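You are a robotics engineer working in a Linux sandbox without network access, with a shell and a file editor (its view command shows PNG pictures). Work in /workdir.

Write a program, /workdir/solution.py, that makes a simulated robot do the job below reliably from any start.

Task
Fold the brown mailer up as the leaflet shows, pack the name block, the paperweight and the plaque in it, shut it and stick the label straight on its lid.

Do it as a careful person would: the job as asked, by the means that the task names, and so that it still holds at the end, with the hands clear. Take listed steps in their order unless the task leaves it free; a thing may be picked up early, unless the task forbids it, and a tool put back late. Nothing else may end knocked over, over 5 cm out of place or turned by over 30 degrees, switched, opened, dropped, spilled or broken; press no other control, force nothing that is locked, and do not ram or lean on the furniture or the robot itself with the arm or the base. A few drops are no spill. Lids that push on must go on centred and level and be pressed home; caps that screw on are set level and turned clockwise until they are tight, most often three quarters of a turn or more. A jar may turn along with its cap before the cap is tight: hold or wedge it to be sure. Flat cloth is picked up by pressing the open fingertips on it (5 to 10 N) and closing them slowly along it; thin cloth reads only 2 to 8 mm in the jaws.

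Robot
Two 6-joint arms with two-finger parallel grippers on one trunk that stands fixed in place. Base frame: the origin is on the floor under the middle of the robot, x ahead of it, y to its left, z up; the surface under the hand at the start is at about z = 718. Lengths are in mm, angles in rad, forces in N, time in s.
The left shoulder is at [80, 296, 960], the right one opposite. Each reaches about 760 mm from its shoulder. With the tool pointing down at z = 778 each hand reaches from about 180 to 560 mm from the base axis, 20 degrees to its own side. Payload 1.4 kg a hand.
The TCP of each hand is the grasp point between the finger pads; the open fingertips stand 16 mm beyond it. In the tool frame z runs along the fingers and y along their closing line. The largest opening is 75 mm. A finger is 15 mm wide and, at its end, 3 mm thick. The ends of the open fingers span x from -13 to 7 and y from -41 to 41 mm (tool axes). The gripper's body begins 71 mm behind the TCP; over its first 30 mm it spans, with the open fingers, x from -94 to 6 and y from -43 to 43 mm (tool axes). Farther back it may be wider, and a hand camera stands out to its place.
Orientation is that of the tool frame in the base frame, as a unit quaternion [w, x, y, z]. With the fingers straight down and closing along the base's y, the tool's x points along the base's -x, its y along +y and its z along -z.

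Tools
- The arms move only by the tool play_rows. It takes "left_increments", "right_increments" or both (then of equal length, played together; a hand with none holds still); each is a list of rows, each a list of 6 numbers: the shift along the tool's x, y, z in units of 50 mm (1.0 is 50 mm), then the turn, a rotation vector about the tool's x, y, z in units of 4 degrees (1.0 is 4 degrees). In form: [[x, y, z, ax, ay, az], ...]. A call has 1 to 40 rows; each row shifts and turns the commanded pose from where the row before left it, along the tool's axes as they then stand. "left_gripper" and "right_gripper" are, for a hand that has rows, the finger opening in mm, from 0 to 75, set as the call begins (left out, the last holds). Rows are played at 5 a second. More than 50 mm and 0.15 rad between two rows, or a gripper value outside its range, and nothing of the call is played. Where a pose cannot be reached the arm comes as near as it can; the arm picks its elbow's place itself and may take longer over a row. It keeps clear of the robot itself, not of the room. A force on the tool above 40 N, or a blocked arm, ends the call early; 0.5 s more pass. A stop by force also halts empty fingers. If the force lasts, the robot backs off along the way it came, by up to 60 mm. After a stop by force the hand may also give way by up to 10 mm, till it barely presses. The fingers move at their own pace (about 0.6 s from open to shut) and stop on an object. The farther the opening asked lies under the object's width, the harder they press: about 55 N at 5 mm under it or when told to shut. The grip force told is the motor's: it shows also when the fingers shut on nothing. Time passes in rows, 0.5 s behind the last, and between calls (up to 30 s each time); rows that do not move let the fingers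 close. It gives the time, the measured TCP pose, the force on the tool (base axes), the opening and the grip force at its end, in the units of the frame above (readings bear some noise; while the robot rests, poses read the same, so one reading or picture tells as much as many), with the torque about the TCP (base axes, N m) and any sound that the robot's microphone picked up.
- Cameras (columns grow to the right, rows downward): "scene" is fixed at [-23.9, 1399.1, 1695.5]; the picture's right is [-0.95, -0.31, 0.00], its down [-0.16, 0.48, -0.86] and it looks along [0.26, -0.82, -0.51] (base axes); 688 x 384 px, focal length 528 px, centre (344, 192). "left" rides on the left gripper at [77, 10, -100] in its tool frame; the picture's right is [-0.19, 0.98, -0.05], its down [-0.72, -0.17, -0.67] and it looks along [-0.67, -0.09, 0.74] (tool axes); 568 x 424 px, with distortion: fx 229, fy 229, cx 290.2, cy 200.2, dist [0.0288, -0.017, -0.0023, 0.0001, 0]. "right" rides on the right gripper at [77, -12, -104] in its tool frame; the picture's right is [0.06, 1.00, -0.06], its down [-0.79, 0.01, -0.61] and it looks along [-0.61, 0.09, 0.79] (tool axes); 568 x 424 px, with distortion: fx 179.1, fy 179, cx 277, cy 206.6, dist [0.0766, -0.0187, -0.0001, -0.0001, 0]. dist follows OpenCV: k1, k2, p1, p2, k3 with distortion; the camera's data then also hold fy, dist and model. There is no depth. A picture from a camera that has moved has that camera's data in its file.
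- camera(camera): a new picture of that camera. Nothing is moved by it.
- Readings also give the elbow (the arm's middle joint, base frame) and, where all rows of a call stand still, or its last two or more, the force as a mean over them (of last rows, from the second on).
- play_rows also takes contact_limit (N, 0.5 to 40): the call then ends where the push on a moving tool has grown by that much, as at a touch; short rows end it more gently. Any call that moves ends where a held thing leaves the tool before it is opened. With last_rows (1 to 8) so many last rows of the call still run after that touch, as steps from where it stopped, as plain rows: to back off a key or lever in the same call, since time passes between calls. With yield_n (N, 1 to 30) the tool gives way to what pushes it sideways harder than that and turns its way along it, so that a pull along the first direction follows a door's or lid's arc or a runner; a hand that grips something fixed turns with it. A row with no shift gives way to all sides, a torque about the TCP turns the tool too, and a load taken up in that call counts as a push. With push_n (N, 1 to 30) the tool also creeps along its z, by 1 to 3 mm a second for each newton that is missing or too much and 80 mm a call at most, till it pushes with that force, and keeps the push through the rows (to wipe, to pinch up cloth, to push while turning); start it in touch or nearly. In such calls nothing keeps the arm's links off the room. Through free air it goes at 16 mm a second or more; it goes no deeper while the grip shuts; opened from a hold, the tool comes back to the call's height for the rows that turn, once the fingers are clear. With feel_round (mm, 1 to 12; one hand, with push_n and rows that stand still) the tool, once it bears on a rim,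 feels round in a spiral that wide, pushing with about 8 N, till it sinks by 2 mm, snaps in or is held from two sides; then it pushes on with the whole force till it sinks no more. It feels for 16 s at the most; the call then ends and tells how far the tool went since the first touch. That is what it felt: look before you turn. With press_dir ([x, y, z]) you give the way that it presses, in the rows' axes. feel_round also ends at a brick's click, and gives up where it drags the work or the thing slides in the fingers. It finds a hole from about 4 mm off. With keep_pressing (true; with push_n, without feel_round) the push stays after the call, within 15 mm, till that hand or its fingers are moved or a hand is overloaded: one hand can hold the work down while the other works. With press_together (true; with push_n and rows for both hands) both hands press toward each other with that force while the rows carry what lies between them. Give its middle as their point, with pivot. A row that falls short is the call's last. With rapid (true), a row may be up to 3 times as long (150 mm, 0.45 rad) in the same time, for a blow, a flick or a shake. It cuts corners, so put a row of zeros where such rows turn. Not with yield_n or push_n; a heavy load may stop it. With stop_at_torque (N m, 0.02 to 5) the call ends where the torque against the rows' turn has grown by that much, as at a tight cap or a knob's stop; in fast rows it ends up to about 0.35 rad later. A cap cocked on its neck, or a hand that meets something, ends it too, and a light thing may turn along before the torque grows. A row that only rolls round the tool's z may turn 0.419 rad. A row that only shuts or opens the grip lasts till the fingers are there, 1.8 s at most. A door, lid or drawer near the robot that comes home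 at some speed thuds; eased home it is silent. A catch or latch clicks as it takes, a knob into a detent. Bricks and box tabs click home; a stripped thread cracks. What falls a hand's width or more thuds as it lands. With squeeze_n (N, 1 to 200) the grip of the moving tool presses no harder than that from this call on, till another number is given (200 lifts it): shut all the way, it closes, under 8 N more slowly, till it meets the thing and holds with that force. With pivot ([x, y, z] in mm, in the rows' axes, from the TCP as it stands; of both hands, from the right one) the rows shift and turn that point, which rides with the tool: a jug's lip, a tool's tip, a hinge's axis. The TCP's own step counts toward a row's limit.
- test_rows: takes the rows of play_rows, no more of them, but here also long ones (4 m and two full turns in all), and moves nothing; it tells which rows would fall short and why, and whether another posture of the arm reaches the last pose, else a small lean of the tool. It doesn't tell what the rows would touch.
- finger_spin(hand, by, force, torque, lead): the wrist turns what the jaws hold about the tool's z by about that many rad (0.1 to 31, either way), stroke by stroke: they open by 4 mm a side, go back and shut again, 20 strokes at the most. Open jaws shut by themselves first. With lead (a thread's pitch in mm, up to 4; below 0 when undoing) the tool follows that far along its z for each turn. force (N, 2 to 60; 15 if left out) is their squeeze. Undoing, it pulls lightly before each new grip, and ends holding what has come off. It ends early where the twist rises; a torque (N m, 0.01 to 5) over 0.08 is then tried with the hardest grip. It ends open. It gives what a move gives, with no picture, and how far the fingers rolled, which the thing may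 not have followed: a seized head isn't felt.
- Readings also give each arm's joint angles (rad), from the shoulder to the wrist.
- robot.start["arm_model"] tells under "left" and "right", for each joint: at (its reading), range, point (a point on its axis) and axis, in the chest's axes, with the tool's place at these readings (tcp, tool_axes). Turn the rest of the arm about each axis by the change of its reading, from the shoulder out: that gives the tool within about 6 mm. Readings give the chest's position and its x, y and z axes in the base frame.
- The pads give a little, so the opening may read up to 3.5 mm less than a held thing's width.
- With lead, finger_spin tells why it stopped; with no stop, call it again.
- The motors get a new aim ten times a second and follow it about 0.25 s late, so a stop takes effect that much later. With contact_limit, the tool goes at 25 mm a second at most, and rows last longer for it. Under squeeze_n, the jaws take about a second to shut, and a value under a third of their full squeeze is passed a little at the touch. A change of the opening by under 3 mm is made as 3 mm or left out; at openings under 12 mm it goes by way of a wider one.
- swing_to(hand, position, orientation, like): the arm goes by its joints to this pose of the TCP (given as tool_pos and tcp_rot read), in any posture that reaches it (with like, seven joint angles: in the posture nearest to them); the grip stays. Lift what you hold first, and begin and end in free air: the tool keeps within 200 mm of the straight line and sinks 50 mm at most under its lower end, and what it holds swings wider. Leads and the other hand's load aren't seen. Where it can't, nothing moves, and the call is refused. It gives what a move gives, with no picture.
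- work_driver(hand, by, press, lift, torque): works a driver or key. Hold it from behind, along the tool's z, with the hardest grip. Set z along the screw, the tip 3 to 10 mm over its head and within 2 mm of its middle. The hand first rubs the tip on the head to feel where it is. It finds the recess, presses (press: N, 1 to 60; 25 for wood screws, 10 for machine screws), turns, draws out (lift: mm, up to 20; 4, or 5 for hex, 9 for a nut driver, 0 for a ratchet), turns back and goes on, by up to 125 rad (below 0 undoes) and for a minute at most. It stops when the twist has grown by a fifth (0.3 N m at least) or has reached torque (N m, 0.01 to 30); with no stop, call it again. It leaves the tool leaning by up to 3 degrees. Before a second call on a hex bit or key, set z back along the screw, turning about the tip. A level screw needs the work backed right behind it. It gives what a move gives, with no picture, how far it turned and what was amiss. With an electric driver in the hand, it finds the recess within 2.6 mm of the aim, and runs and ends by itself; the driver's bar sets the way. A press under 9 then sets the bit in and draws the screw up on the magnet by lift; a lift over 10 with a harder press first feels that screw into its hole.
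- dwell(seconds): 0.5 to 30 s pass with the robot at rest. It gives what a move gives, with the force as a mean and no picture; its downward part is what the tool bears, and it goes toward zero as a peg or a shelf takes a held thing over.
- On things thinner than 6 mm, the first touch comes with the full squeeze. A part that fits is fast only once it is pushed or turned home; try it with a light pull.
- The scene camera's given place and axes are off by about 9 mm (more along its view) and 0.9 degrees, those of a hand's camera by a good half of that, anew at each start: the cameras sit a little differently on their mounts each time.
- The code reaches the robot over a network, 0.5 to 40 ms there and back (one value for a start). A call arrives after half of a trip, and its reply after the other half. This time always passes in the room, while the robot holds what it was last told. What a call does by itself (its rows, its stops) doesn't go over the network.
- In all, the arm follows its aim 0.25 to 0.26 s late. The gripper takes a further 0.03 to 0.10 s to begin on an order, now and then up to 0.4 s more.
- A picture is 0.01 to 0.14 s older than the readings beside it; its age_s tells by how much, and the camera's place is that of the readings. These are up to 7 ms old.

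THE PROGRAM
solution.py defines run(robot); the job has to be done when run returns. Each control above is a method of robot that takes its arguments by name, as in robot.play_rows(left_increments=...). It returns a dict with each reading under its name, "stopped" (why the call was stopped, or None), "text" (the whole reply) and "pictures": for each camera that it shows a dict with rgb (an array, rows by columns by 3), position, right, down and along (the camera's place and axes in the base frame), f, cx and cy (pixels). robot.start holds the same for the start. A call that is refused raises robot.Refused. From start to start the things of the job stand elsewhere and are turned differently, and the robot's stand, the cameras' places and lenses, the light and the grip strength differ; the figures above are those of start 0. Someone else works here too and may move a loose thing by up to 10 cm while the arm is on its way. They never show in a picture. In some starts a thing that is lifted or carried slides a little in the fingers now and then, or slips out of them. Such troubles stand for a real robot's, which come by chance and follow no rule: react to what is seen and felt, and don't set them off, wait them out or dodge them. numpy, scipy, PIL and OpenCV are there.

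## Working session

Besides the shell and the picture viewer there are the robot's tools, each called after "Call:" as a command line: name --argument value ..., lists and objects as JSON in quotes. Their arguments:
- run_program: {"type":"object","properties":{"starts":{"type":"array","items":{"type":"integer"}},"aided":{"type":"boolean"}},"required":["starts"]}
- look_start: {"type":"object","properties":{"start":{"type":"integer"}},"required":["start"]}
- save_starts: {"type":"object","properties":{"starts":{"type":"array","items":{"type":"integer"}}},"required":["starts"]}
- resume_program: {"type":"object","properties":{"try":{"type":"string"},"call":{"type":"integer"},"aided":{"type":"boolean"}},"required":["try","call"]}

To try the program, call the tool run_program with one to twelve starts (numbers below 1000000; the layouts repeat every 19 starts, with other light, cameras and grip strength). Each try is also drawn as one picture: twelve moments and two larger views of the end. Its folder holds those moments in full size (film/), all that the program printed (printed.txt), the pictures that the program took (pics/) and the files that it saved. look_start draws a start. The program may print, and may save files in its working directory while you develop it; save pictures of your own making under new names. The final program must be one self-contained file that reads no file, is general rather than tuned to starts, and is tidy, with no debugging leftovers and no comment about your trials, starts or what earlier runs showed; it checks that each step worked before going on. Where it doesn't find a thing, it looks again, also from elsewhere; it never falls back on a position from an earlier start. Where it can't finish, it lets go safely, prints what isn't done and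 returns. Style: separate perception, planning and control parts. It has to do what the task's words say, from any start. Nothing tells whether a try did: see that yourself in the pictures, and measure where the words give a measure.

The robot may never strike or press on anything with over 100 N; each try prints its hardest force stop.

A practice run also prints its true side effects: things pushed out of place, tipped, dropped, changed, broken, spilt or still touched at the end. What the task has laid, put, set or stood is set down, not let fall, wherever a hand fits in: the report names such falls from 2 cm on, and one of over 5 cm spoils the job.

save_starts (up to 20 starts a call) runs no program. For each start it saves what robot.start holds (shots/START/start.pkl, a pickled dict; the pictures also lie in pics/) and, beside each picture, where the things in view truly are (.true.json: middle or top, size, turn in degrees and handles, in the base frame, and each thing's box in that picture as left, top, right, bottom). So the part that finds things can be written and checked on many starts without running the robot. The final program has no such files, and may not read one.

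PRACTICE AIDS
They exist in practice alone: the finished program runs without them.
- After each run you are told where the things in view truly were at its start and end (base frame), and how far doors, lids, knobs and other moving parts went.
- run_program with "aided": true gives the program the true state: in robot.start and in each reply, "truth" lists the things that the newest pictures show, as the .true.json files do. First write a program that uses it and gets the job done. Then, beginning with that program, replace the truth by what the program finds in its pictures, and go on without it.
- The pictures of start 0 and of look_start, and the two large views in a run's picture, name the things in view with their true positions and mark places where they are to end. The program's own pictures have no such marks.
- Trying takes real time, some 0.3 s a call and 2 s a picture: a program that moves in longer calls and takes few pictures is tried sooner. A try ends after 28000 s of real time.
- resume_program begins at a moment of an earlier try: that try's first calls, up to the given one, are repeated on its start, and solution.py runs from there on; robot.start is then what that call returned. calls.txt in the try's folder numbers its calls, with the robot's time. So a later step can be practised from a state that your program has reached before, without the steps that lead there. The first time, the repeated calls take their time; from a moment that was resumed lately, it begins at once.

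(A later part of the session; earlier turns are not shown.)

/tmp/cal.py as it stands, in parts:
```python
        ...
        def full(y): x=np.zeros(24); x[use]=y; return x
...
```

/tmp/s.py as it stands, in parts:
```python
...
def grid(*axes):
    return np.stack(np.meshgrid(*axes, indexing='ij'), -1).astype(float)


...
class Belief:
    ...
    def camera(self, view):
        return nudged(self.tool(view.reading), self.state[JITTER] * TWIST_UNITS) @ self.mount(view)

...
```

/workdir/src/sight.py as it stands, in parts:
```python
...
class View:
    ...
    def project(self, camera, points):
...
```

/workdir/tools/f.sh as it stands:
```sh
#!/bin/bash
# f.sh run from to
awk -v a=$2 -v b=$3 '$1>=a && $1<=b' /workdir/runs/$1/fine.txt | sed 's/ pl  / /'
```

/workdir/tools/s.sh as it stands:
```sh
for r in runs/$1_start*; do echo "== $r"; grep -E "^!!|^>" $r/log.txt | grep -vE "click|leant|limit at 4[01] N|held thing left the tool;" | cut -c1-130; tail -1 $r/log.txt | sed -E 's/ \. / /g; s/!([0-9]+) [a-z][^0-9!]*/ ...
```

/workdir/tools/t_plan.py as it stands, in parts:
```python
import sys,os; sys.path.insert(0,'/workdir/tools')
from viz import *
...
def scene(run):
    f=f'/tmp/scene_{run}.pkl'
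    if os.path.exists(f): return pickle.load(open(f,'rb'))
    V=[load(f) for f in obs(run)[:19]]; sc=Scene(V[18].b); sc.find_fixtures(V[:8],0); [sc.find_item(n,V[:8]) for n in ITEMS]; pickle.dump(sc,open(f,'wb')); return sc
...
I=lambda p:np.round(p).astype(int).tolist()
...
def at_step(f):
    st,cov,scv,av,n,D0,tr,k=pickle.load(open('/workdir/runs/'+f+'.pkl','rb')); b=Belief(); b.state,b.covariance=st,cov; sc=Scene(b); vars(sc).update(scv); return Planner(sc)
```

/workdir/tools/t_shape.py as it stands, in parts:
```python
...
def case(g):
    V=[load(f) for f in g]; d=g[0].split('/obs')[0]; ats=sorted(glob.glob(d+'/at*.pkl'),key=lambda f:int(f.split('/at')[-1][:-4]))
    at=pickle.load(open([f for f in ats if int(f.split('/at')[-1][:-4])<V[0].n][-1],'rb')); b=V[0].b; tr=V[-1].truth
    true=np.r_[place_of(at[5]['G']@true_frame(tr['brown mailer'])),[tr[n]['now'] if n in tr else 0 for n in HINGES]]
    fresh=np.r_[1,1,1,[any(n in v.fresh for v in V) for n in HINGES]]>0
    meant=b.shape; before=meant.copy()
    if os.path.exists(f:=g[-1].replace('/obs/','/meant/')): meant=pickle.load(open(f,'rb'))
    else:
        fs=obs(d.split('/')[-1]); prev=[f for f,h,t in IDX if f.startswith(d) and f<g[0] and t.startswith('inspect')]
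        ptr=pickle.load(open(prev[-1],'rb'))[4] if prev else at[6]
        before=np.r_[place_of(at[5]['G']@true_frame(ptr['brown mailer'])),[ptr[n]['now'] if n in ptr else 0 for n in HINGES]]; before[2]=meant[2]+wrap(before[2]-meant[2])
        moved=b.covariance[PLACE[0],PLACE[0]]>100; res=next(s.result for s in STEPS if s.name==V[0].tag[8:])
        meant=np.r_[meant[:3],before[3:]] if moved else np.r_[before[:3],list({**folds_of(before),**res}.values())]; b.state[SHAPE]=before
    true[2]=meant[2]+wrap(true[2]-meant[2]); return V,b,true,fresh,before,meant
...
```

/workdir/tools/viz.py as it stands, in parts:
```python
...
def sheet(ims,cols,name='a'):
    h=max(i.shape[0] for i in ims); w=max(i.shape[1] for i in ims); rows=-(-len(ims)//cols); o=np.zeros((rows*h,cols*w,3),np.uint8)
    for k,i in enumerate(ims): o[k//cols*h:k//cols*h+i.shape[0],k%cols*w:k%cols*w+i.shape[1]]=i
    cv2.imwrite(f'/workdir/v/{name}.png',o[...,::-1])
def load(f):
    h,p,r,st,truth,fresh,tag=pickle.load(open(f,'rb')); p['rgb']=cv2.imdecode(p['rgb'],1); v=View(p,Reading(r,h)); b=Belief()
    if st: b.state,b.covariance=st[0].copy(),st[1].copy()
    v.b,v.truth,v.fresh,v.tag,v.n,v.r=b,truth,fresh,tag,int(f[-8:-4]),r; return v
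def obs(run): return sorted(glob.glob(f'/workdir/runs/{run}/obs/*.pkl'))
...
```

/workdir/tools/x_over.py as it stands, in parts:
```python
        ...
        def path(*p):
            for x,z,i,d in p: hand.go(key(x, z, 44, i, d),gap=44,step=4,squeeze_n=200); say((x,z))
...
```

Call:
run_program --starts '[85,92,116,90,89,104]' --aided true

```text
start 85: the program ran to its end; ended at 2121 s after 737 calls; force stops 6, the hardest at 55 N; side effects: pm block on the floor; picture: runs/131_start85/film.png
truly, at the start (base frame, mm): brown mailer middle [341.0, -165.0, 715.0], turned 79.0 degrees; name block middle [319.0, 81.0, 723.0], turned -119.0 degrees; brown mailer inside top [337.0, -164.0, 717.0], turned 79.0 degrees; paperweight middle [553.0, -99.0, 722.0], turned 153.0 degrees; plaque middle [508.0, -57.0, 722.0], turned 48.0 degrees; label middle [107.0, -501.0, 789.0], turned -112.0 degrees; brown mailer left inner wall middle [306.0, -339.0, 715.0], turned to 0.0 degrees (shut 90.0, open 0.0); brown mailer left wall top middle [312.0, -309.0, 715.0], turned to 0.0 degrees (shut 90.0, open 0.0); brown mailer left outer wall middle [318.0, -279.0, 715.0], turned to -0.0 degrees (shut 90.0, open 0.0); brown mailer left back ear middle [241.0, -256.0, 715.0], turned to 0.0 degrees (shut 90.0, open 0.0); brown mailer left front ear middle [398.0, -287.0, 715.0], turned to -0.0 degrees (shut 90.0, open 0.0); brown mailer left lid wing middle [164.0, -229.0, 715.0], turned to 0.0 degrees (shut 90.0, open 0.0); leaflet middle [502.0, -465.0, 846.0], turned -128.0 degrees; brown mailer back wall middle [261.0, -149.0, 715.0], turned to -0.0 degrees (shut 90.0, open 0.0); label feeder middle [147.0, -517.0, 751.0], turned -112.0 degrees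; brown mailer front wall middle [420.0, -181.0, 715.0], turned to 0.0 degrees (shut 90.0, open 0.0)
truly, at the end (base frame, mm): brown mailer middle [450.0, 37.0, 715.0], turned -100.0 degrees; name block middle [60.0, 302.0, 3.0], turned 12.0 degrees; brown mailer inside top [454.0, 36.0, 717.0], turned -100.0 degrees; paperweight middle [553.0, -99.0, 722.0], turned 153.0 degrees; plaque middle [349.0, -389.0, 722.0], turned -19.0 degrees; label middle [107.0, -501.0, 789.0], turned -112.0 degrees; leaflet middle [502.0, -465.0, 846.0], turned -128.0 degrees; label feeder middle [147.0, -517.0, 751.0], turned -112.0 degrees; brown mailer left front ear middle [407.0, 154.0, 740.0], turned to -14.9 degrees (shut 90.0, open 0.0); brown mailer left inner wall middle [481.0, 211.0, 716.0], turned to 0.1 degrees (shut 90.0, open 0.0); brown mailer right inner wall middle [419.0, -138.0, 715.0], turned to 0.0 degrees (shut 90.0, open 0.0); brown mailer left wall top middle [475.0, 181.0, 716.0], turned to -0.1 degrees (shut 90.0, open 0.0); brown mailer left outer wall middle [470.0, 151.0, 715.0], turned to 0.5 degrees (shut 90.0, open 0.0); brown mailer left lid wing middle [554.0, 117.0, 815.0], turned to 0.0 degrees (shut 90.0, open 0.0); brown mailer right wall top middle [424.0, -108.0, 715.0], turned to -0.0 degrees (shut 90.0, open 0.0); brown mailer right lid wing middle [520.0, -74.0, 815.0], turned to 0.3 degrees (shut 90.0, open 0.0)
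truly, parts that move: brown mailer left inner wall turns from 90 (shut) to 0 (open) degrees: 0 at the start, 0 to 0.4 on the way, 0.1 at the end; brown mailer left wall top turns from 90 (shut) to 0 (open) degrees: 0 at the start, -0.2 to 0 on the way, -0.1 at the end; brown mailer left outer wall turns from 90 (shut) to 0 (open) degrees: -0 at the start, -0.1 to 0.6 on the way, 0.5 at the end; brown mailer left back ear turns from 90 (shut) to 0 (open) degrees: 0 at the start, -46 to 0 on the way, -24.2 at the end; brown mailer left front ear turns from 90 (shut) to 0 (open) degrees: -0 at the start, -30.8 to -0 on the way, -14.9 at the end; brown mailer left lid wing turns from 90 (shut) to 0 (open) degrees: 0 at the start, 0 to 0 on the way, 0 at the end; brown mailer back wall turns from 90 (shut) to 0 (open) degrees: -0 at the start, -0 to 151 on the way, 80.6 at the end; brown mailer front wall turns from 90 (shut) to 0 (open) degrees: 0 at the start, 0 to 147.4 on the way, 82.8 at the end

start 92: the program ran to its end; ended at 1825 s after 729 calls; force stops 2, the hardest at 40 N; side effects: none; picture: runs/131_start92/film.png
truly, at the start (base frame, mm): brown mailer middle [401.0, -133.0, 714.0], turned -79.0 degrees; name block middle [513.0, 178.0, 722.0], turned -80.0 degrees; brown mailer inside top [405.0, -132.0, 716.0], turned -79.0 degrees; paperweight middle [637.0, 142.0, 721.0], turned 123.0 degrees; plaque middle [483.0, 74.0, 721.0], turned 59.0 degrees; label middle [480.0, -420.0, 788.0], turned -111.0 degrees; brown mailer front wall middle [322.0, -148.0, 714.0], turned to 0.0 degrees (shut 90.0, open 0.0); brown mailer right front ear middle [344.0, -254.0, 714.0], turned to -0.0 degrees (shut 90.0, open 0.0); brown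 mailer left front ear middle [302.0, -42.0, 714.0], turned to -0.0 degrees (shut 90.0, open 0.0); brown mailer right outer wall middle [424.0, -247.0, 714.0], turned to -0.0 degrees (shut 90.0, open 0.0); brown mailer left outer wall middle [379.0, -19.0, 714.0], turned to -0.0 degrees (shut 90.0, open 0.0); brown mailer right wall top middle [430.0, -277.0, 714.0], turned to 0.0 degrees (shut 90.0, open 0.0); brown mailer left wall top middle [373.0, 11.0, 714.0], turned to 0.0 degrees (shut 90.0, open 0.0); brown mailer back wall middle [481.0, -117.0, 714.0], turned to -0.0 degrees (shut 90.0, open 0.0); brown mailer right inner wall middle [436.0, -307.0, 714.0], turned to 0.0 degrees (shut 90.0, open 0.0); brown mailer right back ear middle [501.0, -224.0, 714.0], turned to 0.0 degrees (shut 90.0, open 0.0)
truly, at the end (base frame, mm): brown mailer middle [441.0, -5.0, 714.0], turned -101.0 degrees; name block middle [517.0, 450.0, 722.0], turned 61.0 degrees; brown mailer inside top [444.0, -6.0, 716.0], turned -101.0 degrees; paperweight middle [637.0, 142.0, 721.0], turned 123.0 degrees; plaque middle [337.0, -555.0, 721.0], turned 0.0 degrees; label middle [480.0, -420.0, 788.0], turned -111.0 degrees; label feeder middle [520.0, -435.0, 750.0], turned -111.0 degrees; brown mailer right lid wing middle [492.0, -114.0, 819.0], turned to 0.0 degrees (shut 90.0, open 0.0); brown mailer right wall top middle [424.0, -89.0, 769.0], turned to 86.9 degrees (shut 90.0, open 0.0); brown mailer left wall top middle [457.0, 79.0, 769.0], turned to 93.0 degrees (shut 90.0, open 0.0); brown mailer right front ear middle [394.0, -83.0, 741.0], turned to 89.5 degrees (shut 90.0, open 0.0); brown mailer right outer wall middle [424.0, -92.0, 742.0], turned to 89.5 degrees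 (shut 90.0, open 0.0); brown mailer left lid wing middle [530.0, 76.0, 819.0], turned to 0.0 degrees (shut 90.0, open 0.0); brown mailer right inner wall middle [425.0, -85.0, 743.0], turned to 93.2 degrees (shut 90.0, open 0.0); brown mailer left outer wall middle [457.0, 82.0, 742.0], turned to 89.5 degrees (shut 90.0, open 0.0); brown mailer right back ear middle [454.0, -94.0, 741.0], turned to 89.5 degrees (shut 90.0, open 0.0)
truly, parts that move: brown mailer front wall turns from 90 (shut) to 0 (open) degrees: 0 at the start, 0 to 146.1 on the way, 89.1 at the end; brown mailer right front ear turns from 90 (shut) to 0 (open) degrees: -0 at the start, -27.6 to 152.3 on the way, 89.5 at the end; brown mailer left front ear turns from 90 (shut) to 0 (open) degrees: -0 at the start, -27.6 to 152.9 on the way, 89.5 at the end; brown mailer right outer wall turns from 90 (shut) to 0 (open) degrees: -0 at the start, -0 to 90.7 on the way, 89.5 at the end; brown mailer left outer wall turns from 90 (shut) to 0 (open) degrees: -0 at the start, -0 to 90.5 on the way, 89.5 at the end; brown mailer right wall top turns from 90 (shut) to 0 (open) degrees: 0 at the start, -0.2 to 103.7 on the way, 86.9 at the end; brown mailer left wall top turns from 90 (shut) to 0 (open) degrees: 0 at the start, 0 to 107.8 on the way, 93 at the end; brown mailer back wall turns from 90 (shut) to 0 (open) degrees: -0 at the start, -0 to 139.1 on the way, 89.6 at the end

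start 116: the program ran to its end; ended at 2595 s after 1088 calls; force stops 2, the hardest at 40 N; side effects: none; picture: runs/131_start116/film.png
truly, at the start (base frame, mm): brown mailer middle [346.0, 165.0, 723.0], turned -51.0 degrees; name block middle [196.0, 552.0, 731.0], turned 126.0 degrees; brown mailer inside top [349.0, 167.0, 725.0], turned -51.0 degrees; paperweight middle [304.0, 385.0, 730.0], turned -175.0 degrees; plaque middle [305.0, 564.0, 730.0], turned 176.0 degrees; label middle [355.0, -132.0, 797.0], turned -42.0 degrees; brown mailer front wall middle [283.0, 114.0, 723.0], turned to 0.0 degrees (shut 90.0, open 0.0); brown mailer right front ear middle [351.0, 30.0, 723.0], turned to -0.0 degrees (shut 90.0, open 0.0); label feeder middle [384.0, -100.0, 759.0], turned -42.0 degrees; brown mailer left inner wall middle [236.0, 303.0, 723.0], turned to 0.0 degrees (shut 90.0, open 0.0); brown mailer right outer wall middle [418.0, 74.0, 723.0], turned to -0.0 degrees (shut 90.0, open 0.0); brown mailer left back ear middle [341.0, 299.0, 723.0], turned to 0.0 degrees (shut 90.0, open 0.0); brown mailer left wall top middle [254.0, 280.0, 723.0], turned to 0.0 degrees (shut 90.0, open 0.0); brown mailer right wall top middle [437.0, 50.0, 723.0], turned to 0.0 degrees (shut 90.0, open 0.0); brown mailer left front ear middle [216.0, 200.0, 723.0], turned to -0.0 degrees (shut 90.0, open 0.0); brown mailer left lid wing middle [412.0, 341.0, 723.0], turned to 0.0 degrees (shut 90.0, open 0.0)
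truly, at the end (base frame, mm): brown mailer inside top [491.0, 101.0, 725.0], turned -61.0 degrees; label middle [496.0, 79.0, 777.0], turned -61.0 degrees; brown mailer left wall top middle [446.0, 173.0, 778.0], turned to 90.3 degrees (shut 90.0, open 0.0); brown mailer left outer wall middle [445.0, 176.0, 751.0], turned to 89.5 degrees (shut 90.0, open 0.0); brown mailer left lid wing middle [453.0, 163.0, 756.0], turned to 102.4 degrees (shut 90.0, open 0.0); label feeder middle [384.0, -100.0, 759.0], turned -42.0 degrees; brown mailer lid middle [488.0, 99.0, 776.0], turned to 91.4 degrees (shut 90.0, open 0.0); brown mailer front wall middle [441.0, 73.0, 750.0], turned to 89.3 degrees (shut 90.0, open 0.0); brown mailer tuck flap middle [444.0, 74.0, 750.0], turned to 88.1 degrees (shut 90.0, open 0.0); brown mailer back wall middle [534.0, 125.0, 751.0], turned to 91.1 degrees (shut 90.0, open 0.0)
truly, parts that move: brown mailer front wall turns from 90 (shut) to 0 (open) degrees: 0 at the start, 0 to 144 on the way, 89.3 at the end; brown mailer right front ear turns from 90 (shut) to 0 (open) degrees: -0 at the start, -21.9 to 148.2 on the way, 89.5 at the end; brown mailer left inner wall turns from 90 (shut) to 0 (open) degrees: 0 at the start, 0 to 110.4 on the way, 88.9 at the end; brown mailer right outer wall turns from 90 (shut) to 0 (open) degrees: -0 at the start, -0.3 to 90.6 on the way, 89.6 at the end; brown mailer left back ear turns from 90 (shut) to 0 (open) degrees: 0 at the start, -43.8 to 144 on the way, 89.5 at the end; brown mailer left wall top turns from 90 (shut) to 0 (open) degrees: 0 at the start, 0 to 107.2 on the way, 90.3 at the end; brown mailer right wall top turns from 90 (shut) to 0 (open) degrees: 0 at the start, -0.3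 to 92.7 on the way, 81 at the end; brown mailer left front ear turns from 90 (shut) to 0 (open) degrees: -0 at the start, -21.9 to 153.6 on the way, 89.5 at the end

start 90: the program ran to its end; ended at 405 s after 163 calls; force stops 0; side effects: none; picture: runs/131_start90/film.png
truly, at the start (base frame, mm): brown mailer middle [410.0, 15.0, 723.0], turned -104.0 degrees; name block middle [585.0, 172.0, 730.0], turned 44.0 degrees; brown mailer inside top [414.0, 14.0, 724.0], turned -104.0 degrees; paperweight middle [419.0, 371.0, 729.0], turned -82.0 degrees; plaque middle [430.0, 281.0, 729.0], turned -94.0 degrees; label middle [569.0, -254.0, 797.0], turned -50.0 degrees; brown mailer left front ear middle [359.0, 139.0, 723.0], turned to -0.0 degrees (shut 90.0, open 0.0); brown mailer left inner wall middle [452.0, 187.0, 723.0], turned to 0.0 degrees (shut 90.0, open 0.0); brown mailer left wall top middle [445.0, 158.0, 723.0], turned to 0.0 degrees (shut 90.0, open 0.0); brown mailer right front ear middle [307.0, -71.0, 723.0], turned to -0.0 degrees (shut 90.0, open 0.0); brown mailer left outer wall middle [438.0, 128.0, 723.0], turned to -0.0 degrees (shut 90.0, open 0.0); brown mailer front wall middle [332.0, 34.0, 723.0], turned to 0.0 degrees (shut 90.0, open 0.0); brown mailer right outer wall middle [383.0, -98.0, 723.0], turned to -0.0 degrees (shut 90.0, open 0.0); brown mailer right wall top middle [375.0, -128.0, 723.0], turned to 0.0 degrees (shut 90.0, open 0.0); brown mailer right inner wall middle [368.0, -157.0, 723.0], turned to 0.0 degrees (shut 90.0, open 0.0); brown mailer left back ear middle [513.0, 101.0, 723.0], turned to 0.0 degrees (shut 90.0, open 0.0)
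truly, at the end (base frame, mm): brown mailer middle [444.0, 14.0, 723.0], turned -112.0 degrees; name block middle [555.0, 418.0, 730.0], turned -1.0 degrees; brown mailer inside top [448.0, 13.0, 724.0], turned -112.0 degrees; paperweight middle [419.0, 371.0, 729.0], turned -82.0 degrees; plaque middle [430.0, 281.0, 729.0], turned -94.0 degrees; label middle [569.0, -254.0, 797.0], turned -50.0 degrees; brown mailer right inner wall middle [379.0, -150.0, 723.0], turned to 0.0 degrees (shut 90.0, open 0.0); brown mailer left front ear middle [410.0, 144.0, 723.0], turned to 0.0 degrees (shut 90.0, open 0.0); brown mailer right wall top middle [390.0, -122.0, 723.0], turned to -0.0 degrees (shut 90.0, open 0.0); brown mailer left inner wall middle [510.0, 179.0, 723.0], turned to 0.0 degrees (shut 90.0, open 0.0); brown mailer right outer wall middle [401.0, -94.0, 723.0], turned to 0.0 degrees (shut 90.0, open 0.0); brown mailer left wall top middle [499.0, 151.0, 723.0], turned to 0.0 degrees (shut 90.0, open 0.0); brown mailer right front ear middle [330.0, -57.0, 723.0], turned to 0.0 degrees (shut 90.0, open 0.0); brown mailer left outer wall middle [487.0, 122.0, 723.0], turned to -0.0 degrees (shut 90.0, open 0.0); brown mailer front wall middle [369.0, 44.0, 723.0], turned to 0.1 degrees (shut 90.0, open 0.0); brown mailer right back ear middle [478.0, -116.0, 723.0], turned to 0.1 degrees (shut 90.0, open 0.0)
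truly, parts that move: brown mailer left front ear turns from 90 (shut) to 0 (open) degrees: -0 at the start, -0 to -0 on the way, 0 at the end; brown mailer left inner wall turns from 90 (shut) to 0 (open) degrees: 0 at the start, 0 to 0 on the way, 0 at the end; brown mailer left wall top turns from 90 (shut) to 0 (open) degrees: 0 at the start, 0 to 0 on the way, 0 at the end; brown mailer right front ear turns from 90 (shut) to 0 (open) degrees: -0 at the start, -0 to -0 on the way, 0 at the end; brown mailer left outer wall turns from 90 (shut) to 0 (open) degrees: -0 at the start, -0 to -0 on the way, -0 at the end; brown mailer front wall turns from 90 (shut) to 0 (open) degrees: 0 at the start, -0.1 to 0.6 on the way, 0.1 at the end; brown mailer right outer wall turns from 90 (shut) to 0 (open) degrees: -0 at the start, -0 to -0 on the way, 0 at the end; brown mailer right wall top turns from 90 (shut) to 0 (open) degrees: 0 at the start, 0 to 0 on the way, -0 at the end

start 89: the program ran to its end; ended at 2907 s after 1215 calls; force stops 1, the hardest at 40 N; side effects: none; picture: runs/131_start89/film.png
truly, at the start (base frame, mm): brown mailer middle [316.0, 127.0, 730.0], turned -135.0 degrees; name block middle [207.0, 340.0, 738.0], turned 72.0 degrees; brown mailer inside top [319.0, 124.0, 732.0], turned -135.0 degrees; paperweight middle [376.0, 382.0, 737.0], turned -75.0 degrees; plaque middle [269.0, 448.0, 737.0], turned 128.0 degrees; label middle [390.0, -197.0, 804.0], turned -90.0 degrees; brown mailer right back ear middle [295.0, -6.0, 730.0], turned to 0.0 degrees (shut 90.0, open 0.0); brown mailer right outer wall middle [234.0, 46.0, 730.0], turned to -0.0 degrees (shut 90.0, open 0.0); brown mailer right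 wall top middle [212.0, 24.0, 730.0], turned to -0.0 degrees (shut 90.0, open 0.0); brown mailer right inner wall middle [190.0, 2.0, 730.0], turned to -0.0 degrees (shut 90.0, open 0.0); brown mailer back wall middle [373.0, 70.0, 730.0], turned to -0.0 degrees (shut 90.0, open 0.0); brown mailer right lid wing middle [361.0, -56.0, 730.0], turned to 0.0 degrees (shut 90.0, open 0.0); brown mailer right front ear middle [183.0, 108.0, 730.0], turned to -0.0 degrees (shut 90.0, open 0.0); brown mailer lid middle [429.0, 13.0, 730.0], turned to -0.0 degrees (shut 90.0, open 0.0); brown mailer front wall middle [259.0, 185.0, 730.0], turned to 0.0 degrees (shut 90.0, open 0.0); brown mailer left front ear middle [337.0, 260.0, 730.0], turned to -0.0 degrees (shut 90.0, open 0.0)
truly, at the end (base frame, mm): brown mailer inside top [367.0, 102.0, 732.0], turned -100.0 degrees; label middle [359.0, 80.0, 785.0], turned -101.0 degrees; brown mailer left wall top middle [378.0, 186.0, 785.0], turned to 93.0 degrees (shut 90.0, open 0.0); brown mailer left outer wall middle [379.0, 189.0, 758.0], turned to 89.5 degrees (shut 90.0, open 0.0); brown mailer left lid wing middle [377.0, 177.0, 763.0], turned to 94.1 degrees (shut 90.0, open 0.0); brown mailer left inner wall middle [378.0, 182.0, 758.0], turned to 86.2 degrees (shut 90.0, open 0.0); label feeder middle [433.0, -197.0, 766.0], turned -90.0 degrees; brown mailer lid middle [364.0, 102.0, 783.0], turned to 91.4 degrees (shut 90.0, open 0.0); brown mailer front wall middle [310.0, 112.0, 758.0], turned to 89.3 degrees (shut 90.0, open 0.0); brown mailer tuck flap middle [313.0, 111.0, 757.0], turned to 88.1 degrees (shut 90.0, open 0.0); brown mailer back wall middle [415.0, 93.0, 758.0], turned to 91.2 degrees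 (shut 90.0, open 0.0); brown mailer right wall top middle [348.0, 18.0, 786.0], turned to 89.3 degrees (shut 90.0, open 0.0); brown mailer right lid wing middle [350.0, 28.0, 763.0], turned to 93.4 degrees (shut 90.0, open 0.0); brown mailer right inner wall middle [348.0, 22.0, 759.0], turned to 89.9 degrees (shut 90.0, open 0.0); brown mailer right outer wall middle [347.0, 15.0, 758.0], turned to 89.5 degrees (shut 90.0, open 0.0)
truly, parts that move: brown mailer right back ear turns from 90 (shut) to 0 (open) degrees: 0 at the start, -27.9 to 144.4 on the way, 89.5 at the end; brown mailer right outer wall turns from 90 (shut) to 0 (open) degrees: -0 at the start, -0 to 90.5 on the way, 89.5 at the end; brown mailer right wall top turns from 90 (shut) to 0 (open) degrees: -0 at the start, -0.1 to 113.1 on the way, 89.3 at the end; brown mailer right inner wall turns from 90 (shut) to 0 (open) degrees: -0 at the start, -5.3 to 109.3 on the way, 89.9 at the end; brown mailer back wall turns from 90 (shut) to 0 (open) degrees: -0 at the start, -0 to 146.7 on the way, 91.2 at the end; brown mailer right lid wing turns from 90 (shut) to 0 (open) degrees: 0 at the start, -0.3 to 157.6 on the way, 93.4 at the end; brown mailer right front ear turns from 90 (shut) to 0 (open) degrees: -0 at the start, -27.9 to 150 on the way, 89.5 at the end; brown mailer lid turns from 90 (shut) to 0 (open) degrees: -0 at the start, -56.5 to 91.4 on the way, 91.4 at the end

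start 104: the program ran to its end; ended at 2684 s after 1077 calls; force stops 0; side effects: none; picture: runs/131_start104/film.png
truly, at the start (base frame, mm): brown mailer middle [341.0, -165.0, 715.0], turned 79.0 degrees; name block middle [319.0, 81.0, 723.0], turned -119.0 degrees; brown mailer inside top [337.0, -164.0, 717.0], turned 79.0 degrees; paperweight middle [553.0, -99.0, 722.0], turned 153.0 degrees; plaque middle [508.0, -57.0, 722.0], turned 48.0 degrees; label middle [108.0, -501.0, 789.0], turned -112.0 degrees; brown mailer left outer wall middle [318.0, -279.0, 715.0], turned to -0.0 degrees (shut 90.0, open 0.0); brown mailer left wall top middle [312.0, -309.0, 715.0], turned to 0.0 degrees (shut 90.0, open 0.0); brown mailer left back ear middle [241.0, -256.0, 715.0], turned to 0.0 degrees (shut 90.0, open 0.0); brown mailer left inner wall middle [306.0, -339.0, 715.0], turned to 0.0 degrees (shut 90.0, open 0.0); brown mailer left front ear middle [398.0, -287.0, 715.0], turned to -0.0 degrees (shut 90.0, open 0.0); brown mailer back wall middle [261.0, -149.0, 715.0], turned to -0.0 degrees (shut 90.0, open 0.0); brown mailer left lid wing middle [164.0, -229.0, 715.0], turned to 0.0 degrees (shut 90.0, open 0.0); brown mailer front wall middle [420.0, -181.0, 715.0], turned to 0.0 degrees (shut 90.0, open 0.0); brown mailer lid middle [183.0, -134.0, 715.0], turned to -0.0 degrees (shut 90.0, open 0.0); leaflet middle [502.0, -465.0, 846.0], turned -128.0 degrees
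truly, at the end (base frame, mm): brown mailer inside top [393.0, -80.0, 717.0], turned -81.0 degrees; label middle [383.0, -103.0, 769.0], turned -81.0 degrees; leaflet middle [502.0, -465.0, 846.0], turned -128.0 degrees; brown mailer right wall top middle [403.0, -165.0, 770.0], turned to 92.7 degrees (shut 90.0, open 0.0); label feeder middle [148.0, -517.0, 751.0], turned -112.0 degrees; brown mailer right outer wall middle [403.0, -168.0, 743.0], turned to 89.5 degrees (shut 90.0, open 0.0); brown mailer right lid wing middle [402.0, -156.0, 748.0], turned to 91.2 degrees (shut 90.0, open 0.0); brown mailer right inner wall middle [402.0, -161.0, 743.0], turned to 86.6 degrees (shut 90.0, open 0.0); brown mailer front wall middle [336.0, -89.0, 742.0], turned to 89.3 degrees (shut 90.0, open 0.0); brown mailer lid middle [389.0, -80.0, 768.0], turned to 91.4 degrees (shut 90.0, open 0.0); brown mailer tuck flap middle [339.0, -89.0, 741.0], turned to 88.2 degrees (shut 90.0, open 0.0); brown mailer back wall middle [441.0, -72.0, 743.0], turned to 91.2 degrees (shut 90.0, open 0.0); brown mailer left wall top middle [375.0, 4.0, 770.0], turned to 89.1 degrees (shut 90.0, open 0.0)
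truly, parts that move: brown mailer left outer wall turns from 90 (shut) to 0 (open) degrees: -0 at the start, -0 to 90.5 on the way, 89.5 at the end; brown mailer left wall top turns from 90 (shut) to 0 (open) degrees: 0 at the start, 0 to 107 on the way, 89.1 at the end; brown mailer left back ear turns from 90 (shut) to 0 (open) degrees: 0 at the start, -25.4 to 143.5 on the way, 89.5 at the end; brown mailer left inner wall turns from 90 (shut) to 0 (open) degrees: 0 at the start, 0 to 109.5 on the way, 90.1 at the end; brown mailer left front ear turns from 90 (shut) to 0 (open) degrees: -0 at the start, -27.9 to 153.7 on the way, 89.5 at the end; brown mailer back wall turns from 90 (shut) to 0 (open) degrees: -0 at the start, -0 to 145.3 on the way, 91.2 at the end; brown mailer left lid wing turns from 90 (shut) to 0 (open) degrees: 0 at the start, -0.5 to 157.1 on the way, 90.5 at the end; brown mailer front wall turns from 90 (shut) to 0 (open) degrees: 0 at the start, 0 to 146.7 on the way, 89.3 at the end
```

```bash
cd /workdir; tools/s.sh 131
```

```text
== runs/131_start104
!! 124 a move ended early (stopped in row 9 (left hand): the held t @ carry:159 set_down:37 reach:180 travel:135
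!! 183 a move ended early (stopped in row 1 (right hand): the held @ carry:159 set_down:37 reach:180 travel:135
!! 671 a move ended early (stopped in row 1 (left hand): the held t @ carry:159 set_down:37 reach:180 travel:135
END 1 2 m !9 (le m m !1 (ri m m 3 m 4 m 5 6 7 8 9 10 11 12 !1 (le 13 14 15 16 17 m 18 19 20 21 22 DONE nam[-19,24,11,180,0] pla[-21,-20,10,-179,0] pap[46,-1,10,138,0] lab[21,-9,54,0,3] n1077 sim2684 real3198
== runs/131_start116
!! 660 the name block has moved @ carry:156 pick_up:22 look:276 expect:246
END 1 2 m 3 m m m 4 m 5 6 m 7 8 m 9 m 10 11 12 !13 14 15 m 16 17 m 18 19 20 21 22 DONE nam[-21,22,11,-1,0] pla[-20,-22,10,180,0] pap[42,-3,10,-62,0] lab[21,-3,54,0,3] n1088 sim2595 real2871
== runs/131_start85
> 127 heard: thud
!! 152 the mailer is stuck @ advance:69 move_mailer:112 drag:218 expect:246
> 381 stopped in row 4 (right hand): the force on the tool passed its limit at 42 N (the readings are from after the stop); the co
> 383 stopped (right hand): the force on the tool passed its limit at 48 N (the readings are from after the stop); the commanded p
!! 387 a finger came down on something @ carry:156 pick_up:26 expect:246
> 406 stopped in row 4 (right hand): the force on the tool passed its limit at 42 N (the readings are from after the stop); the co
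> 408 stopped (right hand): the force on the tool passed its limit at 52 N (the readings are from after the stop); the commanded p
!! 412 a finger came down on something @ carry:156 pick_up:26 expect:246
> 431 stopped in row 5 (right hand): the force on the tool passed its limit at 49 N (the readings are from after the stop); the co
> 433 stopped (right hand): the force on the tool passed its limit at 55 N (the readings are from after the stop); the commanded p
!! 437 a finger came down on something @ carry:156 pick_up:26 expect:246
!! 461 the fingers missed their hold @ carry:156 pick_up:28 grip:200 expect:246
!! 485 the fingers missed their hold @ carry:156 pick_up:28 grip:200 expect:246
!! 509 the fingers missed their hold @ carry:156 pick_up:28 grip:200 expect:246
!! 533 the fingers missed their hold @ carry:156 pick_up:28 grip:200 expect:246
!! 557 the fingers missed their hold @ carry:156 pick_up:28 grip:200 expect:246
!! 581 the fingers missed their hold @ carry:156 pick_up:28 grip:200 expect:246
!! 605 the fingers missed their hold @ carry:156 pick_up:28 grip:200 expect:246
!! 629 the fingers missed their hold @ carry:156 pick_up:28 grip:200 expect:246
!! 653 the fingers missed their hold @ carry:156 pick_up:28 grip:200 expect:246
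!! 677 the fingers missed their hold @ carry:156 pick_up:28 grip:200 expect:246
!! 701 the fingers missed their hold @ carry:156 pick_up:28 grip:200 expect:246
!! 725 the fingers missed their hold @ carry:156 pick_up:28 grip:200 expect:246
!! 736 could not fold the right back ear: a finger came down on som @ work_at:54
END 1 2 m m !3 4 m 5 !!!!!!!!!!!!!!!!450,37,-100] f83 b81 l-21 rfe89 rbe-24 lfe-15 lbe-24 nam[-193,-430,-712,112,0] pla[437,-25,7,81,0] pap[116,125,7,-107,0] lab[589,-244,74,-12,0] n737 sim2121 real2369
== runs/131_start89
> 1159 right hand out of reach, approached as far as the arm can: row 5 (row 5: the arm would meet the other arm; short by 12.0 mm
END 1 m m m m m 2 m 3 4 m 5 6 7 8 9 10 m !11 12 13 14 15 m 16 m 17 18 19 m 20 21 22 DONE nam[-22,23,11,0,0] pla[-21,-24,10,-1,0] pap[39,-2,10,161,0] lab[22,0,55,-1,3] n1215 sim2907 real3239
== runs/131_start90
> 59 left hand out of reach, approached as far as the arm can: row 4 (row 4: the arm would meet the other arm; short by 13.0 mm an
> 59 right hand out of reach, approached as far as the arm can: row 4 (row 4: the arm would meet the other arm; short by 11.0 mm a
> 61 left hand out of reach, approached as far as the arm can: row 1 (row 1: the arm would meet the other arm; short by 6.0 mm and
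!! 63 a move ended early (out of reach) @ fold:101 pry_front:127 pry:113
> 86 left hand out of reach, approached as far as the arm can: row 3 (row 3: the arm would meet the other arm; short by 7.0 mm and
!! 90 a move ended early (out of reach) @ fold:101 pry_front:127 pry:113
> 146 left hand out of reach, approached as far as the arm can: row 4 (row 4: the arm would meet the other arm; short by 16.0 mm a
> 146 right hand out of reach, approached as far as the arm can: row 4 (row 4: the arm would meet the other arm; short by 13.0 mm 
> 148 left hand out of reach, approached as far as the arm can: row 1 (row 1: the arm would meet the other arm; short by 7.0 mm an
!! 150 a move ended early (out of reach) @ fold:101 pry_front:127 pry:113
!! 162 could not pry the front wall up: a move ended early (out of @ work_at:54
END 1 !!!!444,14,-112] nam[-416,-48,7,111,0] pla[-242,-113,6,18,0] pap[-322,-157,6,30,0] lab[202,216,74,62,0] n163 sim405 real560
== runs/131_start92
!! 95 the fingers missed their hold @ carry:156 pick_up:28 grip:200 expect:246
!! 152 the mailer is stuck @ advance:69 move_mailer:112 drag:218 expect:246
!! 599 the robot refused: it found no way there; nothing moved @ fold:101 fold_side:251 set_tabs:262 synchronise:72 call:49
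END 1 m m !!2 3 m 4 m 5 6 7 8 9 10 11 !!!!441,-5,-101] f89 b90 l-19 rfe90 rbe90 ro90 rt87 ri93 lfe90 lbe90 lo90 lt93 li86 nam[-461,-12,8,162,0] pla[560,3,7,101,0] pap[-182,164,7,-136,0] lab[400,117,74,-10,0] n729 sim1825 real2129
```

```bash
cd /workdir && grep -v "^glance" runs/131_start85/log.txt | cut -c1-150 | sed -n '1,18p'; grep -v "^glance" runs/131_start85/log.txt | grep -B8 -m1 "^!! 387" | cut -c1-100 | grep -v "^>"; echo; grep -v "^glance\|^spot\|^>\|^!!" runs/131_start90/log.txt | cut -c1-100; echo; sed -n '/STEP 11/,$p' runs/131_start92/log.txt | grep -v "^glance" | cut -c1-130
```

```text
survey 67 [341,-165,79] [334,-165,79] feeder [104,-498,-111] nam[312,85,57]e[0,4,-4] pla[501,-57,57]e[0,0,9] pap[544,-99,3]e[-2,0,0]
STEP 1 pry the front wall up @ 67
fold 67 r-1 pry_front[15] r1 + l-1 pin[22] r1
= 108 t263 [341,-165,79] f26 err[0,0,0,0]
STEP 2 fold the back wall @ 108
move 108 r-1 pin[19, 64] r2 [115,0] [480,-60,-10] 32/32
spot 111 name block True [312,79,-119] e[0,-1,0]
carry 111 name block l [312,79,-119] > [300,325,0]
spot 114 name block True [312,78,-119] e[-1,-3,0]
spot 116 name block True [312,78,-119] e[0,-3,0]
> 127 heard: thud
put 130 nam[405,365,-712,-67,0]
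= 141 t378 [341,-165,79] err[0,0,0,0]
move 141 r-1 pin[19, 64] r7 [176,0] [337,105,162] 39/46
!! 152 the mailer is stuck @ advance:69 move_mailer:112 drag:218 expect:246
= 163 t445 [300,-17,129] err[0,2,0,0]
move 163 l-1 pin[19, 64] r7 [176,0] [380,140,180] 25/25
spot 166 plaque True [506,-53,47] e[5,4,-1]
put 362 pla[436,-97,7,79,0]
= 373 t986 [450,37,-100] err[1,0,0,0]
spot 376 paperweight True [549,-96,-4] e[3,3,0]
carry 376 plaque r [275,-375,160] > [275,-375,160]
spot 378 plaque False [275,-375,160] e[-60,1,0]
spot 380 plaque False [275,-375,160] e[-60,1,0]
!! 387 a finger came down on something @ carry:156 pick_up:26 expect:246

survey 48 [410,15,-104] [407,21,-103] feeder [568,-242,-51] nam[579,178,45]e[-1,-2,0] pla[427,285,93
STEP 1 pry the front wall up @ 48
fold 48 l-1 pry_front[0] r0 + r-1 pin[22] r3
= 75 t179 [431,7,-106] err[-1,0,0,0]
fold 75 l-1 pry_front[15] r1 + r-1 pin[22] r3
= 102 t235 [421,1,-105] err[-1,0,0,0]
move 102 l-1 pin[19, 64] r7 [176,0] [400,40,-180] 29/29
carry 105 name block l [581,178,44] > [550,425,0]
put 124 nam[-437,22,7,104,0]
= 135 t341 [421,1,-105] err[-1,1,0,0]
fold 135 l-1 pry_front[0] r0 + r-1 pin[22] r3
= 162 t397 [444,14,-112] err[-2,0,0,0]
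END 1 !63 a move ended early (out of reach) !90 a move ended early (out of reach) m !150 a move ende

STEP 11 roll the left side in @ 573
fold 573 l-1 fold_side[0, 20] r1 + r+1 pin[16, 50] r0
> 594 heard: click, click
> 594 stopped in row 2 (right hand): the force on the tool passed its limit at 40 N (the readings are from after the stop); the co
!! 599 the robot refused: it found no way there; nothing moved @ fold:101 fold_side:251 set_tabs:262 synchronise:72 call:49
= 611 t1564 [462,9,-99] lbe90 lo90 lt82 li98 err[1,1,0,1]
fold 611 l-1 fold_side[0, 28] r0 + r+1 pin[16, 50] r2
> 626 stopped in row 1 (right hand): the force on the tool passed its limit at 40 N (the readings are from after the stop); the co
!! 648 the tabs do not click home @ fold:101 fold_side:251 set_tabs:273 expect:246
= 660 t1666 [462,8,-99] b90 lt94 li86 err[0,0,-1,1]
move 660 l-1 grip_wall[0] r0 [30,-53,27] [420,0,-100] 4/4
= 682 t1726 [444,-4,-100] err[-1,1,0,1]
fold 682 l-1 fold_side[15, 20] r2 + r+1 pin[16, 50] r0
!! 716 the tabs do not click home @ fold:101 fold_side:251 set_tabs:273 expect:246
= 728 t1816 [441,-5,-101] err[1,0,0,1]
!! 728 could not roll the left side in: the tabs do not click home; @ work_at:54
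END 1 m m !95 the fingers missed their hold m m !152 the mailer is stuck 2 3 m 4 m 5 6 7 8 9 10 11 !599 the robot refused: it foun
```

```bash
cd /workdir && export OMP_NUM_THREADS=1; tools/f.sh 131_start85 119 130 | cut -c1-100; cat > /tmp/t.py <<'EOF'
import sys; sys.path.insert(0,'/workdir/tools')
from t_plan import *
for r in sorted(glob.glob('/workdir/runs/1[23][1789]_start*')):
    f=glob.glob(r+'/at*.pkl')
    if f and int(r.split('/')[-1][:3])>=127:
        P=at_step(f[0][14:-4]); print(int(r.split('start')[1])%19,r.split('start')[1],str(I(P.scene.table)).replace(' ',''))
EOF
python /tmp/t.py | sort -n; sed -n '/def find_fixtures/,/def find_item/p' src/things.py; grep -n "^def " src/things.py
```

```text
119 l[234,72,0] d[0,3,-2] F[0,1,-2] g62
120 l[234,72,0] d[0,3,-2] F[0,-1,0] g33/51
121 l[234,71,25] d[0,2,-1] F[-2,-1,-2] g33/51
122 l[477,126,25] d[2,-1,-1] F[0,2,0] g33/51
123 l[477,126,16] d[2,-1,-1] F[-1,0,2] g33/51
124 l[477,126,-1] d[3,-1,-2] F[-1,4,4] g33/51
125 l[477,126,-1] d[3,-1,-2] F[0,3,4] g33/51
126 l[477,125,0] d[3,-1,-2] F[0,-1,2] g33/51
127 l[478,126,0] d[3,-1,-2] F[0,0,0] g46
128 l[477,129,26] d[2,2,0] F[0,0,-2] g46
129 l[476,128,26] d[2,1,0] F[1,0,-2] g46
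130 l[476,128,91] d[1,1,0] F[0,0,-3] g46
0 76 [[892,656],[868,680],[828,680],[484,672],[252,648],[236,640],[212,616],[212,584],[228,-40],[276,-512],[300,-536],[340,-544],[348,-544],[676,-536],[828,-520],[868,-512],[892,-488]]
1 58 [[892,544],[868,568],[748,616],[684,608],[524,584],[316,552],[172,528],[140,496],[140,416],[148,-40],[252,-624],[284,-656],[756,-800],[868,-800],[892,-776]]
2 116 [[892,520],[764,768],[740,792],[492,792],[372,776],[332,768],[172,728],[156,720],[92,656],[92,608],[228,-224],[300,-440],[324,-464],[412,-536],[868,-736],[892,-712]]
2 78 [[892,528],[756,768],[732,792],[468,792],[356,776],[172,736],[132,696],[132,688],[164,224],[228,-224],[308,-512],[348,-552],[356,-552],[868,-456],[892,-432]]
2 97 [[892,512],[764,768],[740,792],[516,792],[332,776],[196,728],[92,624],[92,616],[100,568],[228,-104],[276,-352],[292,-432],[316,-456],[868,-720],[892,-696]]
3 79 [[892,528],[868,552],[820,560],[756,568],[404,608],[332,608],[308,584],[300,568],[292,544],[196,-272],[180,-528],[180,-544],[204,-568],[228,-576],[316,-592],[804,-680],[820,-680],[844,-664],[868,-640],[876,-616],[892,-536]]
4 80 [[892,344],[860,520],[804,728],[788,768],[764,792],[700,792],[644,784],[316,712],[180,672],[156,664],[140,656],[116,632],[116,608],[244,32],[356,-432],[372,-488],[396,-512],[860,-632],[868,-632],[892,-608]]
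5 81 [[892,464],[868,488],[844,496],[780,512],[532,568],[460,584],[420,592],[396,592],[372,568],[332,488],[116,-504],[116,-528],[148,-560],[652,-800],[748,-800],[772,-776],[892,-368]]
6 63 [[892,120],[804,488],[796,504],[772,528],[372,528],[180,504],[148,472],[140,-624],[148,-656],[172,-680],[316,-680],[780,-672],[804,-664],[820,-656],[844,-632],[892,-464]]
7 64 [[892,472],[804,584],[780,608],[700,608],[348,592],[204,584],[148,576],[124,552],[124,520],[156,-224],[172,-544],[180,-576],[204,-600],[572,-600],[836,-576],[868,-544],[892,-264]]
8 84 [[892,376],[820,616],[788,688],[764,712],[756,712],[660,704],[356,656],[188,608],[140,592],[116,568],[116,560],[276,-208],[332,-448],[356,-544],[388,-576],[404,-584],[868,-696],[892,-672]]
9 104 [[892,128],[644,520],[596,568],[204,792],[108,792],[84,768],[44,720],[20,616],[-100,-504],[-100,-648],[-68,-680],[60,-768],[124,-800],[868,-800],[892,-776]]
9 85 [[892,160],[692,464],[628,536],[604,560],[220,736],[180,752],[148,752],[108,720],[60,672],[28,616],[-100,-480],[-100,-656],[-76,-680],[-28,-712],[116,-800],[868,-800],[892,-776]]
10 67 [[892,168],[868,192],[644,360],[484,440],[460,448],[452,448],[420,416],[364,328],[324,264],[220,96],[164,0],[156,-16],[84,-568],[76,-688],[76,-696],[148,-776],[172,-800],[868,-800],[892,-776]]
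11 68 [[892,376],[860,408],[428,472],[228,472],[204,448],[196,408],[180,288],[156,96],[84,-664],[84,-672],[108,-696],[476,-800],[868,-800],[892,-776]]
12 69 [[892,728],[868,752],[836,752],[732,744],[476,720],[324,696],[276,688],[252,680],[228,656],[228,640],[236,552],[348,-400],[356,-456],[396,-496],[828,-456],[868,-448],[892,-424]]
13 70 [[892,728],[868,752],[700,784],[676,784],[340,720],[92,656],[60,624],[60,608],[148,8],[300,-480],[332,-512],[356,-512],[700,-464],[828,-424],[868,-408],[892,-384]]
13 89 [[892,728],[868,752],[700,784],[684,784],[628,776],[332,720],[92,656],[60,624],[60,576],[148,16],[300,-464],[308,-480],[332,-504],[852,-664],[860,-664],[892,-632]]
14 71 [[892,528],[876,592],[868,608],[844,632],[764,632],[412,616],[236,568],[212,560],[188,536],[180,520],[180,512],[252,-232],[300,-584],[332,-616],[836,-800],[868,-800],[892,-776]]
14 90 [[892,520],[876,592],[844,624],[804,624],[716,616],[380,584],[324,576],[220,560],[196,536],[196,488],[220,224],[252,-104],[300,-584],[332,-616],[364,-616],[732,-592],[868,-568],[892,-544]]
15 72 [[892,480],[836,576],[820,600],[796,624],[276,544],[180,512],[148,480],[148,464],[156,408],[228,-8],[332,-608],[340,-632],[364,-656],[860,-800],[868,-800],[892,-776]]
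16 73 [[892,504],[868,528],[844,536],[676,544],[308,544],[260,496],[252,-472],[252,-624],[276,-648],[684,-800],[868,-800],[892,-776]]
16 92 [[892,504],[868,528],[452,544],[316,544],[268,496],[244,-600],[252,-624],[276,-648],[676,-800],[868,-800],[892,-776]]
17 74 [[892,368],[860,544],[836,616],[796,656],[756,656],[668,648],[308,592],[180,560],[156,536],[156,528],[172,424],[340,-488],[356,-568],[364,-584],[388,-608],[852,-720],[868,-720],[892,-696]]
18 75 [[892,312],[884,416],[852,592],[844,608],[820,632],[732,640],[564,640],[372,632],[260,624],[188,616],[164,592],[156,560],[156,528],[172,112],[212,-496],[220,-536],[244,-560],[868,-592],[892,-568]]
    def find_fixtures(self, views, enough):
        self.table = find_table(self.belief, views)
        leaflet, shown = seek(self.belief, views, LEAFLET_PATTERN, self.spots(20), np.arange(-160, -19, 10), 20)
        self.leaflet = leaflet if shown > enough else None
        feeder, shown = seek(self.belief, views, FEEDER_PATTERN, self.spots(12), np.arange(-180, 180, 15), 12)
        self.feeder = feeder if shown > 1.5 * enough else None
        return self.leaflet is not None and self.feeder is not None

    def find_item(self, name, views, spots=None):
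8:def is_plain(tone):
12:def is_bright(tone):
16:def shade(tone):
21:def is_paper(tone):
25:def is_drawing(tone):
29:def is_slate(tone):
33:def is_blue(tone):
37:def is_gold(tone):
41:def is_brown(tone):
46:def corners(size, count=4):
53:def rim(outline, step):
74:def item_pattern(item):
83:def seek(belief, views, pattern, spots, yaws, step):
112:def find_table(belief, views):
125:def fit_rim(view, camera, T, points, normals, suits, spread, reaches=(10, 5, 3)):
144:def measure_item(belief, view, item, places):
163:def measure_label(belief, view, T):
```

```bash
cd /workdir && export OMP_NUM_THREADS=1; sed -n '8,10p;112,123p' src/things.py; sed -n '/def spots/,/def find_fixtures/p;/def find_item/,$p' src/things.py; sed -n '/^class View/,/^def /p' src/sight.py | head -50; cat > /tmp/t.py <<'EOF'
import sys; sys.path.insert(0,'/workdir/tools')
from t_plan import *
ims=[]
for run in sys.argv[1:]:
    f=sorted(glob.glob(f'/workdir/runs/{run}/at*.pkl'),key=lambda f:int(f.split('at')[-1][:-4]))[0]; P=at_step(f[14:-4]); b=P.belief; n=int(f.split('at')[-1][:-4])
    V=[load(f) for f in obs(run) if int(f[-8:-4])<=n]
    g=grid(900-3.5*np.arange(300),800-3.5*np.arange(460),[b.table]).reshape(-1,3); C=[]
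    for v in V:
        px,ok=v.project(b.camera(v),g); c=np.full((len(g),3),np.nan,np.float32); p=px[ok].astype(int); c[ok]=v.rgb[p[:,1],p[:,0]]; C.append(c)
    im=np.nan_to_num(np.nanmedian(C,0)).reshape(300,460,3).astype(np.uint8).copy(); t=P.scene.table
    cv2.polylines(im,[np.c_[(800-t[:,1])/3.5,(900-t[:,0])/3.5].astype(np.int32)],True,(255,0,0)); ims.append(im)
sheet(ims,3)
EOF
python /tmp/t.py 131_start85 127_start67 131_start116 2>&1 | tail -3
```

```text
def is_plain(tone):
    return (abs(warmth(tone)) < .25) & (tone[..., 1] > -.8)

def find_table(belief, views):
    """The corners of the part of the table top that has been seen."""
    cells = grid(np.arange(-100, 900, 8), np.arange(-800, 800, 8), [belief.table])[:, :, 0]
    seen = np.zeros(cells.shape[:2], bool)
    for view in views:
        tone = cv2.medianBlur(view.tone.astype(np.float32), 5)
        ground = (is_plain(tone - .1) | is_card(tone) & (tone[..., 1] > -.8)).astype(np.float32)
        seen |= ndimage.binary_opening(sample(ground, view.project(belief.camera(view), cells)) > .9, iterations=3)
    parts = ndimage.label(seen)[0]
    under_mailer = parts[seen & (norm(cells - belief.box[:3, 3]) < 100)]
    return cv2.convexHull(cells[parts == np.bincount(under_mailer).argmax(), :2].astype(np.float32))[:, 0]

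    def spots(self, step):
        spots = grid(np.arange(0, 900, step), np.arange(-750, 750, step)).reshape(-1, 2)
        return spots[self.over_table(spots) > -60]

    def find_fixtures(self, views, enough):
    def find_item(self, name, views, spots=None):
        item, spots = ITEMS[name], self.spots(8) if spots is None else spots.reshape(-1, 2)
        if self.leaflet is not None:
            x, y = ((spots - self.leaflet[:2]) @ turn(2, self.leaflet[2] * DEG)[:2, :2]).T
            spots = spots[(y < -100) | (abs(x) > 300 + .7 * y)]
        if not len(spots):
            return False
        place, shown = seek(self.belief, views, item_pattern(item), spots,
                            np.arange(0, 720 / item.corner_count, 15), 8)
        if shown > .3:
            self.items[name] = place
        return shown > .3
class View:
    """A hand camera's picture; a colour's tone is its logarithm relative to the table's colour."""

    def __init__(self, picture, reading):
        self.reading, self.hand = reading, reading.hand
        self.rgb = np.asarray(picture['rgb'], np.float32)
        self.focal = np.array([picture['f'], picture.get('fy', picture['f'])])
        self.centre = np.array([picture['cx'], picture['cy']])
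        self.distortion = np.array(picture.get('dist', np.zeros(5)), float)
        R = Rotation.from_matrix(np.column_stack([picture[k] for k in ('right', 'down', 'along')]))
        self.mount = inv(reading.pose) @ frame(R.as_matrix(), picture['position'])
        smooth = cv2.GaussianBlur(self.rgb, (0, 0), .8)
        self.white = linear(np.median(smooth[smooth[..., 2] >= np.percentile(smooth[..., 2], 88)], 0))
        self.tone = self.tone_of(smooth)
        self.card = np.where(is_card(self.tone), 1, np.where(is_dark(self.tone), 0, -1)).astype(np.float32)

    def tone_of(self, rgb):
        return np.log(linear(rgb) / self.white)

    def project(self, camera, points):
        local = apply(inv(camera), points)
        x, y = (local[..., i] / np.maximum(local[..., 2], 5) for i in (0, 1))
        k1, k2, p1, p2, k3 = self.distortion
        r2 = np.minimum(x * x + y * y, 3.2)
        radial = 1 + r2 * (k1 + r2 * (k2 + r2 * k3))
        bent = np.stack([x * radial + 2 * p1 * x * y + p2 * (r2 + 2 * x * x),
                         y * radial + 2 * p2 * x * y + p1 * (r2 + 2 * y * y)], -1)
        return bent * self.focal + self.centre

    def contains(self, pixels, border=6):
        return ((pixels > border) & (pixels < np.array(self.rgb.shape[1::-1]) - 1 - border)).all(-1)


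def sample(image, pixels, outside=0):
    px,ok=v.project(b.camera(v),g); c=np.full((len(g),3),np.nan,np.float32); p=px[ok].astype(int); c[ok]=v.rgb[p[:,1],p[:,0]]; C.append(c)
    ^^^^^
ValueError: too many values to unpack (expected 2)
```

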